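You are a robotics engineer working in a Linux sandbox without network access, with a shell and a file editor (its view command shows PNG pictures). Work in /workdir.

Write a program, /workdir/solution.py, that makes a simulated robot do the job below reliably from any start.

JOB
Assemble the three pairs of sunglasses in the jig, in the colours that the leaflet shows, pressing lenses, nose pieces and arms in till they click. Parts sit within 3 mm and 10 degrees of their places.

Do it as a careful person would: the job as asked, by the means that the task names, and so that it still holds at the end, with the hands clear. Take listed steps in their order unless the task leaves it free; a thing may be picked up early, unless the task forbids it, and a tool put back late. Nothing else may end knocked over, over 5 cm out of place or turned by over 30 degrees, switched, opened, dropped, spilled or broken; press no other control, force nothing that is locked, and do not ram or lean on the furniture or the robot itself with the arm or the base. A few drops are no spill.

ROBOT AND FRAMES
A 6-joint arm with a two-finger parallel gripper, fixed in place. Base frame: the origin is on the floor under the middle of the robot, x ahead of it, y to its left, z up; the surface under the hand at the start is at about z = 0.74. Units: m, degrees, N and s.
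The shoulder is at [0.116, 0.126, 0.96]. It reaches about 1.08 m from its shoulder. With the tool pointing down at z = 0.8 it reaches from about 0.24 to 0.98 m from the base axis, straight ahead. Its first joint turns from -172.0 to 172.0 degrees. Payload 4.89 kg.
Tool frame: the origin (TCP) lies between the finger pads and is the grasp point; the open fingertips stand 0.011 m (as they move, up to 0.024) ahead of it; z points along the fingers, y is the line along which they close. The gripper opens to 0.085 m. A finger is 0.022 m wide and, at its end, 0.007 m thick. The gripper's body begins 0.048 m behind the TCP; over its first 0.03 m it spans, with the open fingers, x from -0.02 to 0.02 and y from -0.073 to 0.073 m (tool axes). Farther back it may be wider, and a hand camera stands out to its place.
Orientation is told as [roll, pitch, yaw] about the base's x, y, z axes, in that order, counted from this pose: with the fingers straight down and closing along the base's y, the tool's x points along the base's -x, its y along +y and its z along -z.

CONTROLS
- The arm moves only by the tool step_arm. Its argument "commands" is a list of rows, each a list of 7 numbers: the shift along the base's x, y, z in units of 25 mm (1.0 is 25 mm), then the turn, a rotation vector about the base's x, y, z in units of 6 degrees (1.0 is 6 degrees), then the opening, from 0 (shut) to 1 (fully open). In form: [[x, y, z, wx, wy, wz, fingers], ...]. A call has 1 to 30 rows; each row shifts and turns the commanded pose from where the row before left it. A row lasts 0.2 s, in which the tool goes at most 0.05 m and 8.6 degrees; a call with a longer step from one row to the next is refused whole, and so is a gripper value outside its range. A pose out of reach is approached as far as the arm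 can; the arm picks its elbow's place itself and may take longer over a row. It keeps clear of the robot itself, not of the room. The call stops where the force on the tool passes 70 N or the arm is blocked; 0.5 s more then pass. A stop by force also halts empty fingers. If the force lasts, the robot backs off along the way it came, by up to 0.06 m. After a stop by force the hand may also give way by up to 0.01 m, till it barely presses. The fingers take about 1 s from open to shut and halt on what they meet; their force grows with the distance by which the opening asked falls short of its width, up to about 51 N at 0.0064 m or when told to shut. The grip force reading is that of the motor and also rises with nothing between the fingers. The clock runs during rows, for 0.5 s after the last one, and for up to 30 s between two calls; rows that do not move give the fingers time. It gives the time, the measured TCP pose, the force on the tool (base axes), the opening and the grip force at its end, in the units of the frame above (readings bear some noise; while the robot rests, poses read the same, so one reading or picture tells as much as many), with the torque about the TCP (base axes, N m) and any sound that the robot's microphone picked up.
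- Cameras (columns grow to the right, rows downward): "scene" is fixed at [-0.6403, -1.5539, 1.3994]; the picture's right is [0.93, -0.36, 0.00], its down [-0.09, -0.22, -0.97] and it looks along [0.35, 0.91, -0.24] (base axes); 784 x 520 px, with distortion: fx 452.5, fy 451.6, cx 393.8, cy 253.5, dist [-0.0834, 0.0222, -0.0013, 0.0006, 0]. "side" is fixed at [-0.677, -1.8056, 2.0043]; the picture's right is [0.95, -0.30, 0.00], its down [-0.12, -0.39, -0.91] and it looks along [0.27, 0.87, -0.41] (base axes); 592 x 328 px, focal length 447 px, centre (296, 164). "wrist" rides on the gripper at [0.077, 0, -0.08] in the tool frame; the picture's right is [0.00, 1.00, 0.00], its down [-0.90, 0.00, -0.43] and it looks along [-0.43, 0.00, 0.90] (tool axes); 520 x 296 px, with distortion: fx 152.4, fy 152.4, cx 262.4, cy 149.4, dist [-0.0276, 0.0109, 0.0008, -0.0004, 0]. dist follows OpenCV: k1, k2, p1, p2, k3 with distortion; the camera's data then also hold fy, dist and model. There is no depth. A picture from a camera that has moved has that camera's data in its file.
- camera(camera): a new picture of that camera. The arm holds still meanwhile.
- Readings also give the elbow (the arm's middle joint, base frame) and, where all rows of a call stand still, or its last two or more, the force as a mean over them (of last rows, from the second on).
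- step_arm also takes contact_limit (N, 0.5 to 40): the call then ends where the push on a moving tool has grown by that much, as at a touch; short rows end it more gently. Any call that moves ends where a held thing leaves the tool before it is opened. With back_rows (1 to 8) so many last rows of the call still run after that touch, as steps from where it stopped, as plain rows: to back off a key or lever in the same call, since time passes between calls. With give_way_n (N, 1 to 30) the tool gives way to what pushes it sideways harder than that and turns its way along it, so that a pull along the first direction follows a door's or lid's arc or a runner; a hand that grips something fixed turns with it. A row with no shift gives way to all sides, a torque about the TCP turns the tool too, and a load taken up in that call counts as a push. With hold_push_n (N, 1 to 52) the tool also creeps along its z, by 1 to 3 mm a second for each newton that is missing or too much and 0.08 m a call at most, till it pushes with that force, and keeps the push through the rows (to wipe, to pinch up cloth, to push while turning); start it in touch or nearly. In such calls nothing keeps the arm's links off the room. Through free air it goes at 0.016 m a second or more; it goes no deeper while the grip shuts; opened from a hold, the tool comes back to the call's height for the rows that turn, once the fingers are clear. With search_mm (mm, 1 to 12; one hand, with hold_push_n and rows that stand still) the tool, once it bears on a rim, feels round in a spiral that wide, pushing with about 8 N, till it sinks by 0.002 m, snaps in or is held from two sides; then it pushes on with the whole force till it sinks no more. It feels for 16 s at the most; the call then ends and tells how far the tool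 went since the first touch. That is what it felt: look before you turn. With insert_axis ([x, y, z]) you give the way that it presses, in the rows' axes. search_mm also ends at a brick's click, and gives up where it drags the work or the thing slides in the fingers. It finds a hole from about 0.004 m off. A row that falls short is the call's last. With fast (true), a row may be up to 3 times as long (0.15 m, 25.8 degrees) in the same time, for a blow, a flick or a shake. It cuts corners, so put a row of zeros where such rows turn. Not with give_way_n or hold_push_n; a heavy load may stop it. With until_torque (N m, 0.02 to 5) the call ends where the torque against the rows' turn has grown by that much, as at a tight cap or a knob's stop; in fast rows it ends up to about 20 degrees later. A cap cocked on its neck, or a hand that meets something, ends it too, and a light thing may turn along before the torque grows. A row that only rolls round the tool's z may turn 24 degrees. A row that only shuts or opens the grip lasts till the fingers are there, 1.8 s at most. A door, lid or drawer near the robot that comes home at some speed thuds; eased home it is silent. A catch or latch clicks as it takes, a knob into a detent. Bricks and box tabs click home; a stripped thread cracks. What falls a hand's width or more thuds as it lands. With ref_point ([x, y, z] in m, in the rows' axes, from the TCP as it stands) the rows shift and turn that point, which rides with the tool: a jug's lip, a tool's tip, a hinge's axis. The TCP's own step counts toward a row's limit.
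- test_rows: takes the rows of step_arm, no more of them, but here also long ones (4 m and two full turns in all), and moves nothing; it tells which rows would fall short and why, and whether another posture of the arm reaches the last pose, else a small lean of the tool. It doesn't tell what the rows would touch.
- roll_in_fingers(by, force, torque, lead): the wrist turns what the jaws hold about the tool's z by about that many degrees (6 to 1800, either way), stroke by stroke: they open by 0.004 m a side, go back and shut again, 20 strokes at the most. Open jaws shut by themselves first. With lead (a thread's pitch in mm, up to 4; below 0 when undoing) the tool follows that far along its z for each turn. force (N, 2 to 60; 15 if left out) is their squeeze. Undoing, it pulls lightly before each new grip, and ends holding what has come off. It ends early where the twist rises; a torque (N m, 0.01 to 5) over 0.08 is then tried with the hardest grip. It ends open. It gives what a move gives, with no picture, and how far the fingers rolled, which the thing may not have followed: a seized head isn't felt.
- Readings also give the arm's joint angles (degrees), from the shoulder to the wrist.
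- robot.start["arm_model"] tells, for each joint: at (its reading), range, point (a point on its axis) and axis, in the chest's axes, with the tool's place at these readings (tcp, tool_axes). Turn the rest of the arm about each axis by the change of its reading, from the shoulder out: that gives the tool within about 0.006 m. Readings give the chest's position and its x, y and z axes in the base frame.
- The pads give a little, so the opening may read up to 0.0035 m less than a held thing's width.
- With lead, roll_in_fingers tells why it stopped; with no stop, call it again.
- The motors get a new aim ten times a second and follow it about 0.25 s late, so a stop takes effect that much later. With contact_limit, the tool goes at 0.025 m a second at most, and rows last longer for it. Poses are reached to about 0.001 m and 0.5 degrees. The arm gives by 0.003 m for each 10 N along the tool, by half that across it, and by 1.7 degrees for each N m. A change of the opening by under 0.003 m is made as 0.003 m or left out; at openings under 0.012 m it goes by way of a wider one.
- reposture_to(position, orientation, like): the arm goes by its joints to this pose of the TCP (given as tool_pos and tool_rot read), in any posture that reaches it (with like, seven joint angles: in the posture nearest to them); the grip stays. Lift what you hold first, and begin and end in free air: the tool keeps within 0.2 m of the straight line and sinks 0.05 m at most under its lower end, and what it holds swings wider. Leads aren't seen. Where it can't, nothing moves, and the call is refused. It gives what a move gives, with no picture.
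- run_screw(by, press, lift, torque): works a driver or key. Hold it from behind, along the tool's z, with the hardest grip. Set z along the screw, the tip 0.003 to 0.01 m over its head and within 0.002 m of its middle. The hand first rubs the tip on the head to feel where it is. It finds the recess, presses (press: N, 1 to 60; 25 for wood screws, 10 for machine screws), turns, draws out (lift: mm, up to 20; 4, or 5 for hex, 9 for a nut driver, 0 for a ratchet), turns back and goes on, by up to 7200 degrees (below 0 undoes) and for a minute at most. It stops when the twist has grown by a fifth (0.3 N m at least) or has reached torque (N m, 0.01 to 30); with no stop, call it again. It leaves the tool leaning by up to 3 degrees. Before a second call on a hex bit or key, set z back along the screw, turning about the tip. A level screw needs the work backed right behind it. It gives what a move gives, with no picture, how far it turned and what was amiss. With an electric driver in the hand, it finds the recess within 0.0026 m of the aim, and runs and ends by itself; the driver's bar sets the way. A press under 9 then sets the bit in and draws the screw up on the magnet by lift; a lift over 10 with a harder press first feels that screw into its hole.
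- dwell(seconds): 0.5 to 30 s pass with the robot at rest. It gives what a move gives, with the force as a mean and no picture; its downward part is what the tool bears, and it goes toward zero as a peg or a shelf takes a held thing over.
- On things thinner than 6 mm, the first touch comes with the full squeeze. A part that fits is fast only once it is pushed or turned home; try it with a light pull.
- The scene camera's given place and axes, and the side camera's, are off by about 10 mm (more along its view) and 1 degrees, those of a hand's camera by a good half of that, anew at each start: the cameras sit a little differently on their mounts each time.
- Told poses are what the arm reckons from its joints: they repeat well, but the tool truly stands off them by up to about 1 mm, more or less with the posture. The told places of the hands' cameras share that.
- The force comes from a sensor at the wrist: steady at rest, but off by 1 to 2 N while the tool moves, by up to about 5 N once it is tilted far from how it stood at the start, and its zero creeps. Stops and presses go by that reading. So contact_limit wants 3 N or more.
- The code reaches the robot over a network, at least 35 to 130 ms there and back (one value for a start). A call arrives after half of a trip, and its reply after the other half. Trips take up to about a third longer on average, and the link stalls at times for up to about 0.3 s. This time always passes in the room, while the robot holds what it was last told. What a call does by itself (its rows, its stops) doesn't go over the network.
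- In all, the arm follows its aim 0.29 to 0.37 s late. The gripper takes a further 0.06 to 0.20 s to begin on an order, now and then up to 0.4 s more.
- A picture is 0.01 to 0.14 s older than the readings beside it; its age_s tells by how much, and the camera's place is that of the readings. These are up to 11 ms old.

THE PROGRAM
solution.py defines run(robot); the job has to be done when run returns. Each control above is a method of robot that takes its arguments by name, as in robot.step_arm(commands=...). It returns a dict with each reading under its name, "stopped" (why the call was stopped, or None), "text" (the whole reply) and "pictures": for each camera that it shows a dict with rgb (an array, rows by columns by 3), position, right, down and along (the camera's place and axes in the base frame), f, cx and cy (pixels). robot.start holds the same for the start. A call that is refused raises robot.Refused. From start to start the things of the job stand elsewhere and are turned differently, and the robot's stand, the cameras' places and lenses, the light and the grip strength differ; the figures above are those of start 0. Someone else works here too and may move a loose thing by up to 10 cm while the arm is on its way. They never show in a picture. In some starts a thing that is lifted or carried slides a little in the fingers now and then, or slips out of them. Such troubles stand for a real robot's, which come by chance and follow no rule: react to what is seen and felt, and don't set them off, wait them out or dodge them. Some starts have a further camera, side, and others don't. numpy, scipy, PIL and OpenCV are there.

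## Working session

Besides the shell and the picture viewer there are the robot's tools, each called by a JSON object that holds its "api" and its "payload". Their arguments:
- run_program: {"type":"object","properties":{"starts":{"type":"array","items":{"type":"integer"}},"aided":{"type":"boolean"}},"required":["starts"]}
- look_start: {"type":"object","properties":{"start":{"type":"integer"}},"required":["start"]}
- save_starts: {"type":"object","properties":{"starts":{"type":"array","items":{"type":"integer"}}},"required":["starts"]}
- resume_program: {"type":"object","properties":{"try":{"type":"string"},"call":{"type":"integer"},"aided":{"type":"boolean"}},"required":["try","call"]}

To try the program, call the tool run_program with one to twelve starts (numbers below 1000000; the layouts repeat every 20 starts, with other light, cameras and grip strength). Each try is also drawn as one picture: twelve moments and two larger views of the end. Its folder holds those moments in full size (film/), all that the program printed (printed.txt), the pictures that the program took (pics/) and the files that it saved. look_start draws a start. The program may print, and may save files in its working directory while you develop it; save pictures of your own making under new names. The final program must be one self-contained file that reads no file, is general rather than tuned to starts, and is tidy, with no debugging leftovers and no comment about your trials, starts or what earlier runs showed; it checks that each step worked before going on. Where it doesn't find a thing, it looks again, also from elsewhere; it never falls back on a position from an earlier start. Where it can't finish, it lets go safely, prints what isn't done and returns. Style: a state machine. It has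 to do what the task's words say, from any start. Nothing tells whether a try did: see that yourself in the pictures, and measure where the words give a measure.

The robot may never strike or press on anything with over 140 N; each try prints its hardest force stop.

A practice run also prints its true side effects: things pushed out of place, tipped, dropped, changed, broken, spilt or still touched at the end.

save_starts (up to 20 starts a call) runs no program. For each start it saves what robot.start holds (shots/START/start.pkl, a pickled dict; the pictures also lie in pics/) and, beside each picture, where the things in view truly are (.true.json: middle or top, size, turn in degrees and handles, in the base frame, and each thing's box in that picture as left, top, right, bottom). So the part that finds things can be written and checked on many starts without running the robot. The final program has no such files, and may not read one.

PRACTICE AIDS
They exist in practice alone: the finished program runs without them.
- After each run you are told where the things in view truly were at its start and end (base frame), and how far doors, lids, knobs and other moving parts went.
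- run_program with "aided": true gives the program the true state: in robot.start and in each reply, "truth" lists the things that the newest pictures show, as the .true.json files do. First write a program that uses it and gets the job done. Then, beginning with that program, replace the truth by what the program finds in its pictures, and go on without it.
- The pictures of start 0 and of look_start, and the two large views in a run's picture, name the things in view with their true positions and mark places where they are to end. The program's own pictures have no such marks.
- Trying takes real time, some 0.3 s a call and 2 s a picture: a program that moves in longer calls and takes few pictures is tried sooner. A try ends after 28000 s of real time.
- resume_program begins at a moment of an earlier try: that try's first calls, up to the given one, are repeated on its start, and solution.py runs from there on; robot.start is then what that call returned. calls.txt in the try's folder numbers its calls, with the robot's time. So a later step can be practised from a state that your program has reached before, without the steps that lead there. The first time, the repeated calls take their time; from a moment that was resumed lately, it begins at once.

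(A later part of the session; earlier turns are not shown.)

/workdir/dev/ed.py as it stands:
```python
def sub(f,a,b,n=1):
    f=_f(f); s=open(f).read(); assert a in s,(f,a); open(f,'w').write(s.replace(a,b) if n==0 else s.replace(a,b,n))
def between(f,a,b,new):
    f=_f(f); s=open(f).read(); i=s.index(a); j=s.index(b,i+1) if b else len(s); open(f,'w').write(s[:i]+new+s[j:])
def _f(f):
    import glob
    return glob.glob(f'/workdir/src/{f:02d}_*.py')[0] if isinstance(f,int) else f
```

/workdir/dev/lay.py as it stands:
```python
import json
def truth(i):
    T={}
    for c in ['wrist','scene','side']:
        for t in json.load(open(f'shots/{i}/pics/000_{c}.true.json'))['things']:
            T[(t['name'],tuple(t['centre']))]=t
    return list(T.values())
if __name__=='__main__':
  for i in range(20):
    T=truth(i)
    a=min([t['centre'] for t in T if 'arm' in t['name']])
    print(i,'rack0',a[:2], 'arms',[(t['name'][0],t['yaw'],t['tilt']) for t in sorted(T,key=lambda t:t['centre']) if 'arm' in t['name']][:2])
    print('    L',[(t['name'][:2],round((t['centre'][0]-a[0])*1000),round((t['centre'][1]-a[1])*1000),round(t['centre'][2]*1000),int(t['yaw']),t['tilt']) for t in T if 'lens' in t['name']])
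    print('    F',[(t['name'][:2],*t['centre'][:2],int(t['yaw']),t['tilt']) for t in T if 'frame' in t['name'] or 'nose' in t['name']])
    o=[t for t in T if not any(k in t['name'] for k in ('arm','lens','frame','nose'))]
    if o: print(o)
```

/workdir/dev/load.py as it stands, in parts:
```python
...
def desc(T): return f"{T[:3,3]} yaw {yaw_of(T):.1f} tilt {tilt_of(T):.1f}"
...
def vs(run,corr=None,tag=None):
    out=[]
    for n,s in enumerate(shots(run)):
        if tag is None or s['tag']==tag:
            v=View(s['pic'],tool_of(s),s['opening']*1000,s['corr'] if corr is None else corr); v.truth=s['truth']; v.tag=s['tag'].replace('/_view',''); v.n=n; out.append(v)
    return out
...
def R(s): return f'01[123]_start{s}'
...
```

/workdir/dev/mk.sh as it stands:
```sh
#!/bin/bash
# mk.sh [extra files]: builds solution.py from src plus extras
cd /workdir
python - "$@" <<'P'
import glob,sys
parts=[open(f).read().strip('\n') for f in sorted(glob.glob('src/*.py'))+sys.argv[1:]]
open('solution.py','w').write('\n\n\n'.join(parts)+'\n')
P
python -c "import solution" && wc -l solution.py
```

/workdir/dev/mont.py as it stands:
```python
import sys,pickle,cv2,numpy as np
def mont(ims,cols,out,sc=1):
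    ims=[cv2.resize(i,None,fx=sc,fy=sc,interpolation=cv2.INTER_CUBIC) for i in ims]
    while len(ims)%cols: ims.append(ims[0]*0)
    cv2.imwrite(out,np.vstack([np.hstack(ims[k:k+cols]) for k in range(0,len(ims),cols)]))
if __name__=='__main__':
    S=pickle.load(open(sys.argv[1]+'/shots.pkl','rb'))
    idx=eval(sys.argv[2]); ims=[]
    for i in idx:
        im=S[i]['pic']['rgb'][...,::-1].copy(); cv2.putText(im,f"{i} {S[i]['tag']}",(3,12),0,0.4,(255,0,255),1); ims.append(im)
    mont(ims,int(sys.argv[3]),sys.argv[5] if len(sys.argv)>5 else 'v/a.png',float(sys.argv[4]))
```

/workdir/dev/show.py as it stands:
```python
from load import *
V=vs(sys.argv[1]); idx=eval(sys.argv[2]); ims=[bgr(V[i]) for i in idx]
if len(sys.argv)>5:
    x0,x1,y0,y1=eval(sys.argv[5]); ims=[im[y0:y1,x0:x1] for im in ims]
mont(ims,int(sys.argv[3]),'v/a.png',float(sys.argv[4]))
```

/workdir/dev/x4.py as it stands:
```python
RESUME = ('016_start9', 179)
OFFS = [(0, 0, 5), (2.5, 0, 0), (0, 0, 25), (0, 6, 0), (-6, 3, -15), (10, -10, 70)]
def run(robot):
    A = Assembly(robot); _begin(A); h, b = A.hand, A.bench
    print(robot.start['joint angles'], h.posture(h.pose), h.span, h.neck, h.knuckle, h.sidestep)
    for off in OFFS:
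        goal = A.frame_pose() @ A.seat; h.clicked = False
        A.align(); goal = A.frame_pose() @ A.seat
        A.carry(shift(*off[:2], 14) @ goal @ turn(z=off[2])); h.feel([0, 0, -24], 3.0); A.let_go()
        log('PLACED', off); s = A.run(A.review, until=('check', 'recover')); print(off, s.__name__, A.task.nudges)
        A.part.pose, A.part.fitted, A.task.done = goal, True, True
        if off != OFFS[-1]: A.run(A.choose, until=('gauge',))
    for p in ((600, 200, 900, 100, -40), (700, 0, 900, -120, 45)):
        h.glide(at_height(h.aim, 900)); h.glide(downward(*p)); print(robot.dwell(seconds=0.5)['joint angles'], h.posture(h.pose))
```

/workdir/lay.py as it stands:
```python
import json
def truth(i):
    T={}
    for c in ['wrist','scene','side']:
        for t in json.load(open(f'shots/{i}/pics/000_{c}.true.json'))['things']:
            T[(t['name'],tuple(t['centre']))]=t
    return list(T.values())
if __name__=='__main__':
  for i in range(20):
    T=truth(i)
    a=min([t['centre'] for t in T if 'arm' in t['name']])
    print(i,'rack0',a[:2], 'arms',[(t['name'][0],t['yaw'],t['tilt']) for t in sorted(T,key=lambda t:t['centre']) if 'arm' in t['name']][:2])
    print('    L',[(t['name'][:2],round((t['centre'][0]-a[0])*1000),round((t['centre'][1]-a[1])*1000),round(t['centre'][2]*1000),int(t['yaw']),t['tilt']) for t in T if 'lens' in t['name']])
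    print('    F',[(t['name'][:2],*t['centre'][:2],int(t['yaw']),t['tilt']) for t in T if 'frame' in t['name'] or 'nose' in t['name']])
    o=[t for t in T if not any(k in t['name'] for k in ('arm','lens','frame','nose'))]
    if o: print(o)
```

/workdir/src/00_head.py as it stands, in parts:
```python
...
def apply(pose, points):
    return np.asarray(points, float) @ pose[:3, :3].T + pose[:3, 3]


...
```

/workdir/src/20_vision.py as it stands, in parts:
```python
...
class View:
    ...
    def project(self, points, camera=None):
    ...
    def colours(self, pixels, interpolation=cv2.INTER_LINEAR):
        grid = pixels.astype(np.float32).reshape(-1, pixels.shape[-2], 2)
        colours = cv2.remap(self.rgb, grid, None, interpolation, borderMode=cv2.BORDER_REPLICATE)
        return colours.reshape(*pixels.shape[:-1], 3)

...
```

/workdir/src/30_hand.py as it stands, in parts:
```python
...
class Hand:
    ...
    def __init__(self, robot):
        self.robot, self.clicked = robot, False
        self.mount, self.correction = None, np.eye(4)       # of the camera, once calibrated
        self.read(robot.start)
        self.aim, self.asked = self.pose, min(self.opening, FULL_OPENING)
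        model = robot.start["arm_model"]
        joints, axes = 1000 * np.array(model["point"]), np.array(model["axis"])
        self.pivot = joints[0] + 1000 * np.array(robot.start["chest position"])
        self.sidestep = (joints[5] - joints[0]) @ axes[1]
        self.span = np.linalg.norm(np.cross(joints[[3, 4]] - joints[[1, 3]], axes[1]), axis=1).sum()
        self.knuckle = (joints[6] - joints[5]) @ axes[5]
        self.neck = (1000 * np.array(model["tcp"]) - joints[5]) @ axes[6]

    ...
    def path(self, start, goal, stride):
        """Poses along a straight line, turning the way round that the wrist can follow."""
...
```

{"api": "resume_program", "payload": {"try": "016_start9", "call": 179, "aided": true}}

```text
start 9: the program crashed; ended at 297 s after 40 calls; force stops 0; side effects: ws black is still touched; ws black lens1 is still touched; picture: runs/025_start9/film.png
truly, at the start (base frame, m): black frame middle [0.583, -0.102, 0.747], turned -106.0 degrees; red frame middle [0.757, 0.083, 0.747], turned -71.0 degrees; white frame middle [0.704, 0.304, 0.747], turned -169.0 degrees; green lens middle [0.666, -0.314, 0.763], turned -100.0 degrees; green lens middle [0.75, -0.388, 0.763], turned -90.0 degrees; brown lens middle [0.671, -0.392, 0.763], turned -84.0 degrees; brown lens middle [0.835, -0.323, 0.763], turned -90.0 degrees; blue lens middle [0.75, -0.323, 0.763], turned -90.0 degrees; blue lens middle [0.835, -0.388, 0.763], turned -90.0 degrees; black arm middle [0.81, -0.511, 0.814], turned 0.0 degrees; black arm middle [0.69, -0.511, 0.814], turned 0.0 degrees; red arm middle [0.65, -0.511, 0.814], turned 0.0 degrees; red arm middle [0.77, -0.511, 0.814], turned 0.0 degrees; white arm middle [0.73, -0.511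, 0.814], turned 0.0 degrees; white arm middle [0.85, -0.511, 0.814], turned 0.0 degrees
truly, at the end (base frame, m): black frame middle [0.843, -0.121, 0.765], turned -91.0 degrees; red frame middle [0.755, -0.121, 0.757], turned -90.0 degrees; white frame middle [0.67, -0.12, 0.757], turned -90.0 degrees; green lens middle [0.843, -0.087, 0.766], turned -91.0 degrees; green lens middle [0.839, -0.151, 0.767], turned 91.0 degrees; brown lens middle [0.671, -0.392, 0.763], turned -84.0 degrees; brown lens middle [0.835, -0.323, 0.763], turned -90.0 degrees; blue lens middle [0.75, -0.323, 0.763], turned -90.0 degrees; blue lens middle [0.835, -0.388, 0.763], turned -90.0 degrees; nose piece middle [0.621, 0.155, 0.745], turned 158.0 degrees; black arm middle [0.81, -0.511, 0.814], turned 0.0 degrees; black arm middle [0.69, -0.511, 0.814], turned 0.0 degrees; red arm middle [0.65, -0.511, 0.814], turned 0.0 degrees; red arm middle [0.77, -0.511, 0.814], turned 0.0 degrees; white arm middle [0.73, -0.511, 0.814], turned 0.0 degrees; white arm middle [0.85, -0.511, 0.814], turned 0.0 degrees
[-38.8, 37.9, 0.0, 90.4, 128.2, 90.2, 62.2] (np.float64(-38.78497598676637), np.float64(62.21516062036423), np.float64(773.8362280492728)) 817.0035089812118 242.04592000000002 -99.99268999999998 134.01303000000001
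(0, 0, 5) check 0
Traceback (most recent call last):
  File "solution.py", line 1560, in run
    A.align(); goal = A.frame_pose() @ A.seat
    ~~~~~~~^^
  File "solution.py", line 1293, in align
    raise Setback("its seat is not to be seen")
<run_path>.Setback: its seat is not to be seen
```

```bash
cd /workdir && grep "PLACED\|lies\|force on\|snap\|\] press\|SETB" runs/025_start9/log.txt | cut -c1-120
```

```text
PLACED (0, 0, 5)
   lies #1 [0.5 0.2] -1.1 | true-est [0.8 2.3 1.1] y-90.0 t0
[234s c190] press green lens of pair 3
   !! heard: snap [837.3 -87.  778.1] y0.3 t0.4 [-4.9  0.3 27.4] 22.4
```

```bash
cd /workdir && python - <<'EOF'
import sys; sys.path.insert(0,'dev')
from ed import *
sub(30,'self.knuckle = (joints[6] - joints[5]) @ axes[5]','self.knuckle = abs((joints[6] - joints[5]) @ axes[5])')
EOF
dev/mk.sh dev/dbg.py dev/x4.py; tail -28 runs/025_start9/log.txt | cut -c1-170; python dev/show.py 025_start9 "range(7)" 3 1
```

```text
1566 solution.py
   fit sight_held lens #0 q0.56 [837.9 -87.5 767.6] y90.4 t0.1 d[ 0.  -0.1 -0. ] r[-0.  0. -0.] | true-est [0.1 1.5 0.4] y-89.0 t0
   fit sight_held lens #0 q0.81 [837.2 -88.2 767.6] y90.1 t1.7 d[-0.7 -0.8 -0. ] r[ 1.6  0.  -0.3] | true-est [0.8 2.2 0.4] y-89.0 t0
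   fit align frame #0 q0.86 [ 838.8 -121.5  749.6] y-89.7 t0.0 d[ 0.2 -0.2  0. ] r[0. 0. 0.] | true-est [1.2 0.5 0.9] y-90.0 t0
   feel True [837.6 -86.  777.4] y-84.9 t0.1 [-0.7 -0.1  0.7] miss [-1.   0.9  5.1]
PLACED (0, 0, 5)
[234s c188] review green lens of pair 3
   lies #1 [0.5 0.2] -1.1 | true-est [0.8 2.3 1.1] y-90.0 t0
[234s c190] press green lens of pair 3
   feel True [837.7 -86.7 779.8] y0.3 t0.2 [-0.8  0.   1. ] miss [-1.   0.8  3.2]
   !! heard: snap [837.3 -87.  778.1] y0.3 t0.4 [-4.9  0.3 27.4] 22.4
   push (36, 5, (3, 6, 0, -3, -6, -10, 10)) None [837.5 -87.  778.6] y0.3 t0.2 peak [-4.9  0.3 27.4] miss [-1.2  0.5  2. ] 
[253s c203] choose green lens of pair 3
[253s c203] find green lens of pair 3
   look #3 lens [ 749.  -388.4  762.9] 24 
      green q0.87 [ 749.1 -388.6  762.9] y89.8 t0.0 | true-est [0.9 0.6 0.1] y-90.0 t0
[264s c209] plan green lens of pair 3
   grip [-0.   3.4 17.9] y-90.0 t20.0 50.0 57.0 9.3 False False take [ 745.7 -388.6  780.8] y-0.2 t20.0
   cpu 9
[264s c209] pick green lens of pair 3
   fit pick lens #4 q0.87 [ 748.7 -388.5  762.9] y89.9 t0.0 d[-0.4  0.1  0. ] r[0. 0. 0.] | true-est [1.3 0.5 0.1] y-90.0 t0
   feel False [ 745.  -388.5  780.4] y0.2 t20.1 [-0.8  0.4 -0.5] miss [ -85.8 -233.     5.3]
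   grip 46.0 -> 50.0 22.9N [ 745.  -388.5  780.6] y0.1 t20.1 [-0.7  0.4 -0.3]
   fit sight_held lens #5 q0.86 [ 839.  -152.7  767.2] y-89.3 t0.9 d[-0.2 -0.   0.1] r[ 0.  0. -0.] | true-est [-1.   0.7 -0.2] y91.0 t1
   fit sight_held lens #5 q0.87 [ 839.  -152.6  767.2] y-88.9 t0.9 d[-0.2  0.   0.1] r[0.1 0.2 0.4] | true-est [-1.   0.6 -0.2] y91.0 t1
   fit align frame #5 q0.29 [ 838.6 -123.   749.6] y-90.7 t0.0 d[-0.2 -1.5  0. ] r[ 0.  0. -1.] | true-est [3.4 1.  8.9] y-90.0 t7Traceback (most recent call last):
  File "/workdir/dev/show.py", line 2, in <module>
    V=vs(sys.argv[1]); idx=eval(sys.argv[2]); ims=[bgr(V[i]) for i in idx]
                                                       ~^^^
IndexError: list index out of range
```

View /workdir/v/a.png

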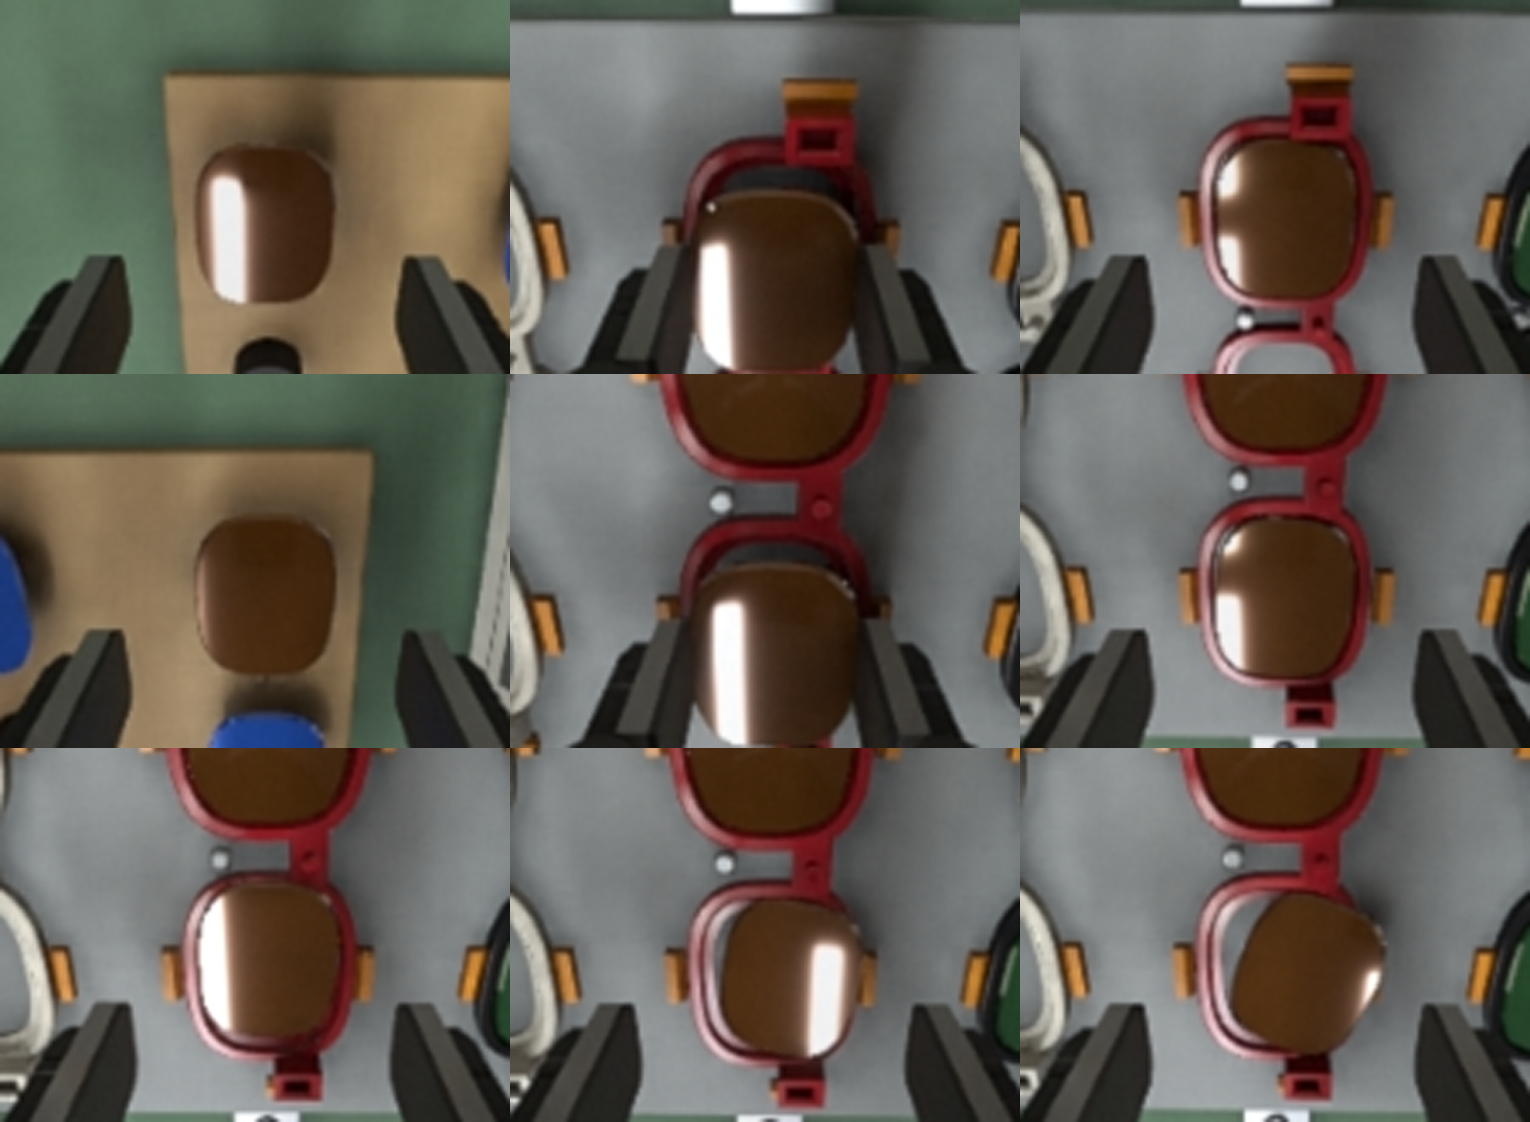

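{"api": "resume_program", "payload": {"try": "016_start9", "call": 179, "aided": true}}

```text
start 9: the program ran to its end; ended at 643 s after 264 calls; force stops 0; side effects: none; picture: runs/026_start9/film.png
truly, at the start (base frame, m): black frame middle [0.583, -0.102, 0.747], turned -106.0 degrees; red frame middle [0.757, 0.083, 0.747], turned -71.0 degrees; white frame middle [0.704, 0.304, 0.747], turned -169.0 degrees; green lens middle [0.666, -0.314, 0.763], turned -100.0 degrees; green lens middle [0.75, -0.388, 0.763], turned -90.0 degrees; brown lens middle [0.671, -0.392, 0.763], turned -84.0 degrees; brown lens middle [0.835, -0.323, 0.763], turned -90.0 degrees; blue lens middle [0.75, -0.323, 0.763], turned -90.0 degrees; blue lens middle [0.835, -0.388, 0.763], turned -90.0 degrees; black arm middle [0.81, -0.511, 0.814], turned 0.0 degrees; black arm middle [0.69, -0.511, 0.814], turned 0.0 degrees; red arm middle [0.65, -0.511, 0.814], turned 0.0 degrees; red arm middle [0.77, -0.511, 0.814], turned 0.0 degrees; white arm middle [0.73, -0.511, 0.814], turned 0.0 degrees; white arm middle [0.85, -0.511, 0.814], turned 0.0 degrees
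truly, at the end (base frame, m): black frame middle [0.84, -0.119, 0.757], turned -90.0 degrees; red frame middle [0.755, -0.12, 0.757], turned -90.0 degrees; white frame middle [0.669, -0.121, 0.757], turned -90.0 degrees; green lens middle [0.84, -0.085, 0.754], turned -90.0 degrees; green lens middle [0.84, -0.153, 0.754], turned -90.0 degrees; brown lens middle [0.754, -0.086, 0.754], turned 92.0 degrees; brown lens middle [0.755, -0.154, 0.754], turned -89.0 degrees; blue lens middle [0.669, -0.155, 0.754], turned -91.0 degrees; blue lens middle [0.669, -0.087, 0.754], turned -90.0 degrees; nose piece middle [0.621, 0.155, 0.745], turned 158.0 degrees; nose piece middle [0.79, 0.242, 0.745], turned -77.0 degrees; black arm middle [0.81, -0.511, 0.814], turned 0.0 degrees; black arm middle [0.69, -0.511, 0.814], turned 0.0 degrees; red arm middle [0.65, -0.511, 0.814], turned 0.0 degrees; red arm middle [0.77, -0.511, 0.814], turned 0.0 degrees; white arm middle [0.73, -0.511, 0.814], turned 0.0 degrees
[-38.8, 37.9, 0.0, 90.4, 128.2, 90.2, 62.2] (np.float64(-38.78497598676637), np.float64(62.21516062036423), np.float64(575.7993519983971)) 817.0035089812118 242.04592000000002 99.99268999999998 134.01303000000001
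(0, 0, 5) check 2
(2.5, 0, 0) check 0
(0, 0, 25) check 1
(0, 6, 0) check 1
(-6, 3, -15) check 1
(10, -10, 70) check 2
[-9.0, 20.9, 0.0, 107.9, 113.3, 52.6, -114.1] (np.float64(-8.861919362557604), np.float64(-114.1752164611957), np.float64(481.7173729484572))
[-28.4, 25.2, 0.0, 109.4, 136.3, 45.1, 91.9] (np.float64(-28.42119012945136), np.float64(92.04943060401527), np.float64(472.56226542253177))
```

```bash
cd /workdir && grep "PLACED\|lies\|force on\|snap\|\] press\|SETB" runs/026_start9/log.txt | cut -c1-120
```

```text
PLACED (0, 0, 5)
   lies #1 [  0.5 -10. ] 20.0 | true-est [0.6 2.8 3.1] y-70.0 t0
   lies #2 [-2.7  1.7] 16.9 | true-est [-0.2  3.   2.1] y-72.0 t5
   lies #3 [ 0.7 -1.1] -1.4 | true-est [0.4 1.9 1.1] y-90.0 t0
[264s c206] press green lens of pair 3
   !! heard: snap [838.7 -86.1 778. ] y0.3 t0.2 [-4.9  0.4 26.7] 23.2
PLACED (2.5, 0, 0)
   lies #8 [-0.   0.4] -0.7 | true-est [0.5 2.2 1.1] y-90.0 t0
[315s c243] press green lens of pair 3
   !! heard: snap [ 839.4 -155.1  778.2] y-0.3 t0.4 [-1.3  0.2 18.8] 22.0
PLACED (0, 0, 25)
   lies #13 [-7.4  1.8] 26.1 | true-est [1.6 1.3 1.1] y113.0 t9
   lies #14 [0.2 0.4] -1.2 | true-est [1.  0.6 1.1] y90.0 t0
[384s c286] press brown lens of pair 2
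   !! heard: snap [754.1 -88.1 778.1] y-0.0 t0.5 [-4.7  0.6 30.2] 22.4
PLACED (0, 6, 0)
   lies #19 [-0.9  4.4] -2.2 | true-est [1.1 2.5 1.1] y-90.0 t6
   lies #20 [-0.1 -1. ] 0.9 | true-est [1.2 0.9 1.1] y-89.0 t0
[458s c331] press brown lens of pair 2
   !! heard: snap [ 754.  -155.1  778.2] y-1.1 t0.3 [-2.6  0.4 20.8] 22.8
PLACED (-6, 3, -15)
   lies #25 [-4.7  0.2] -16.6 | true-est [0.5 1.8 1.1] y-106.0 t11
   lies #26 [ 0.7 -1.4] -1.3 | true-est [0.1 1.4 1.1] y-90.0 t0
[523s c374] press blue lens of pair 1
   !! heard: snap [668.5 -88.  778.3] y-0.2 t0.2 [-3.2  0.5 19.1] 22.0
PLACED (10, -10, 70)
   lies #31 [10.6 -6.8] 65.6 | true-est [-0.2  1.2  2.1] y-15.0 t10
   lies #32 [ 2.8 -1.6] 22.9 | true-est [0.6 1.1 1.1] y-68.0 t5
   lies #33 [-1.2  0. ] -0.4 | true-est [0.6 1.4 1.1] y-91.0 t0
[609s c424] press blue lens of pair 1
   !! heard: snap [ 669.3 -156.2  778.4] y-0.1 t0.4 [-0.6 -0.8 27.4] 22.4
```

```bash
cd /workdir && cat dev/t3.py; cat dev/t2.py; python - <<'EOF'
import sys; sys.path.insert(0,'dev')
from load import *
V=vs(R(3))
for v in V: print(v.n,v.tag,desc(v.tool))
print(pickle.load(open('dev/fix.pkl','rb'))[3].keys() if isinstance(pickle.load(open('dev/fix.pkl','rb'))[3],dict) else type(pickle.load(open('dev/fix.pkl','rb'))[3]))
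EOF
```

```text
from load import *
from lay import truth
cal=pickle.load(open('dev/cal.pkl','rb')); fix=pickle.load(open('dev/fix.pkl','rb'))
E=[];G=[];ims=[]
for s in range(20):
    corr,jig=cal[s]; V=vs(R(s),corr); b=Bench(None); b.jig=jig; b.table=jig[2,3]; b.leaflet,b.board,b.rack=fix[s]
    b.grey=colour_at(apply(jig,PLATE.body),V[4:11])
    views=[V[i] for i in eval(sys.argv[1])]; t0=time.time()
    S=LENSES.sightings(b,views,apply(b.board,[0,0,22]),130)
    new=b.take_note(LENSES,S,views)
    T=[t for t in things(V[14:21]) if 'lens' in t['name']]; bad=[]
    for p in new:
        t=min(T,key=lambda t:np.linalg.norm(t['c']-p.middle())); d=t['c']-p.middle()
        g=colour_gap(colour_at(apply(p.pose,LENS.body),views)/b.grey,TINTS[p.colour]); G.append(g)
        if np.linalg.norm(d)>4 or abs(tilt_of(p.pose)-t['tilt'])>(0.5 if t['tilt']<3 else 6) or p.colour not in t['name']: bad.append(f"BAD {p.colour} {p.quality:.2f} {d} {tilt_of(p.pose):.0f}/{t['tilt']}")
        elif t['tilt']<3: E.append(wrapped(yaw_of(p.pose)-t['yaw'],180))
    for t in T:
        if min(np.linalg.norm(t['c']-p.middle()) for p in new)>6:
            n=[q for q in S if np.linalg.norm(t['c']-q.pose[:3,3])<5]
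            if n:
                q=max(n,key=lambda q:q.quality); c=colour_at(apply(q.pose,LENS.body),views)/b.grey
                bad.append(f"MISS {t['name']} q{q.quality:.2f} {c}"); ims+=[overlay(v,[(LENS,q.pose)],120) for v in views]
            else: bad.append(f"NOGUESS {t['name']} {t['c']-b.board[:3,3]} t{t['tilt']}")
    print(s,len(new),round(min(p.quality for p in new),2),*bad)
print(np.std(E),np.sort(np.abs(E))[-8:],np.sort(G)[-8:])
if ims: mont(ims[:40],10,'v/a.png',1)
from load import *
from lay import truth
cal=pickle.load(open('dev/cal.pkl','rb')); fix=pickle.load(open('dev/fix.pkl','rb'))
im=np.full((900,1400,3),255,np.uint8)
P=lambda p:(int(700-p[1]),int(560-p[0]))
for s in range(20):
    jig=cal[s][1]; o=jig[:3,3]
    for t in truth(s):
        c=np.array(t['centre'])*1000-o
        col=(0,0,255) if 'frame' in t['name'] else (0,150,0) if 'nose' in t['name'] else (255,0,0)
        cv2.circle(im,P(c),4,col,-1)
        if 'frame' in t['name'] or 'nose' in t['name']: cv2.putText(im,str(s),P(c),0,0.35,(0,0,0))
    L=apply(fix[s][0],[[-147,-210,0],[-147,210,0],[147,210,0],[147,-210,0]])-o
    cv2.polylines(im,[np.array([P(p) for p in L])],True,(180,180,180))
cv2.rectangle(im,P((124,89)),P((-124,-89)),(0,0,0))
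for x in range(-300,600,100): cv2.putText(im,str(x),P((x,690)),0,0.4,(0,0,0))
for y in range(-600,700,100): cv2.putText(im,str(y),P((-320,y)),0,0.4,(0,0,0))
cv2.imwrite('v/a.png',im[:, :1250])
# table mosaic of one layout
ims=[]
for s in (9,2):
    corr,jig=cal[s]; V=vs(R(s),corr); k=2.4
    xs=np.arange(700,-450,-k); ys=np.arange(760,-760,-k)
    g=apply(jig,np.stack(np.broadcast_arrays(xs[:,None],ys,0),-1)); out=np.zeros(g.shape); best=np.full(g.shape[:2],1e9)
    for v in V[:3]+V[21:]:
        px=v.project(g); d=np.linalg.norm((g-v.pose[:3,3])[...,:2],axis=2)/(v.pose[2,3]-740); ok=v.shows(px)&(d<best)&(((g-v.pose[:3,3])@v.pose[:3,2])>20)
        out[ok]=v.colours(px)[ok]; best[ok]=d[ok]
    o=out[...,::-1].clip(0,255).astype(np.uint8).copy()
    for x in range(-400,700,100):
        for y in range(-700,800,100): cv2.circle(o,(int((760-y)/k),int((700-x)/k)),2 if x or y else 4,(255,0,255),-1)
    ims.append(o)
cv2.imwrite('v/b.png',np.hstack(ims))
0 survey [ 560.8 -350.  1019.4] yaw -0.0 tilt 0.1
1 survey [ 560.1    0.5 1019.7] yaw -0.0 tilt 0.2
2 survey [ 559.5  350.6 1019.9] yaw -0.0 tilt 0.1
3 jig0 [575.7 -70.2 899.7] yaw -0.0 tilt 0.0
4 jig [565.9 -69.8 809.4] yaw -0.0 tilt 0.0
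5 jig [565.5 -69.7 849.7] yaw -0.0 tilt 20.1
6 jig [566.1 -70.1 829.9] yaw -0.0 tilt 25.1
7 jig [585.3 -70.1 819.7] yaw 75.1 tilt 0.1
8 jig [535.1 -70.5 830. ] yaw 129.9 tilt 0.3
9 jig [585.3 -69.5 819.3] yaw -90.0 tilt 0.3
10 jig [535.6 -69.9 829.7] yaw -160.2 tilt 0.1
11 leaf [604.6 -69.9 930.3] yaw -0.2 tilt 29.7
12 leaf [ 665.2 -169.7  900.1] yaw 0.1 tilt 34.9
13 leaf [664.4  -9.8 900.2] yaw -0.1 tilt 34.9
14 board [ 514.7 -333.4  831.2] yaw -90.2 tilt 20.0
15 board [ 599.1 -333.4  831.8] yaw -90.2 tilt 20.0
16 board [ 684.6 -333.5  831.6] yaw -90.2 tilt 20.0
17 board [ 659.5 -296.6  819.5] yaw -90.2 tilt 10.1
18 board [ 540.  -296.4  819.4] yaw -90.2 tilt 10.1
19 board [ 551.6 -289.9  818.5] yaw -0.2 tilt 0.1
20 board [ 651.4 -289.9  818.7] yaw -0.2 tilt 0.1
21 rack [ 560.2 -455.8  925.4] yaw -90.1 tilt 0.3
22 rack [ 640.5 -455.4  925. ] yaw -90.1 tilt 0.3
23 sweep [466.  -70.  871.3] yaw 0.0 tilt 14.8
24 sweep [511.4 149.3 869.9] yaw -0.1 tilt 14.8
25 sweep [511.5 379.3 870.4] yaw -0.0 tilt 14.9
26 sweep [691.5 378.7 870.1] yaw -0.1 tilt 15.1
27 sweep [691.  170.9 870. ] yaw -0.1 tilt 15.0
<class 'tuple'>
```

```bash
cd /workdir && python - <<'EOF'
import sys; sys.path.insert(0,'dev')
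from load import *
V=vs('021_start0'); B=pickle.load(open('runs/021_start0/bench.pk','rb')); rack=B['rack']
c=[v for v in V if 'pick' in v.tag and v.tool[1,3]<-480]
ims=[]
for v in c[-3:]:
    xs=np.arange(-125,125,1/6); ys=np.arange(25,-25,-1/6)
    g=apply(rack,np.stack(np.broadcast_arrays(xs,ys[:,None],40),-1))
    im=(v.colours(v.project(g),cv2.INTER_CUBIC)[...,::-1]*1.3).clip(0,255).astype(np.uint8).copy()
    for x in range(-120,121,10): cv2.line(im,((x+125)*6,0),((x+125)*6,10),(255,0,255))
    for y in range(-20,21,10): cv2.line(im,(0,(y+25)*6),(10,(y+25)*6),(255,0,255))
    ims.append(im)
cv2.imwrite('v/a.png',np.vstack(ims))
EOF
```

```text
(no output)
```

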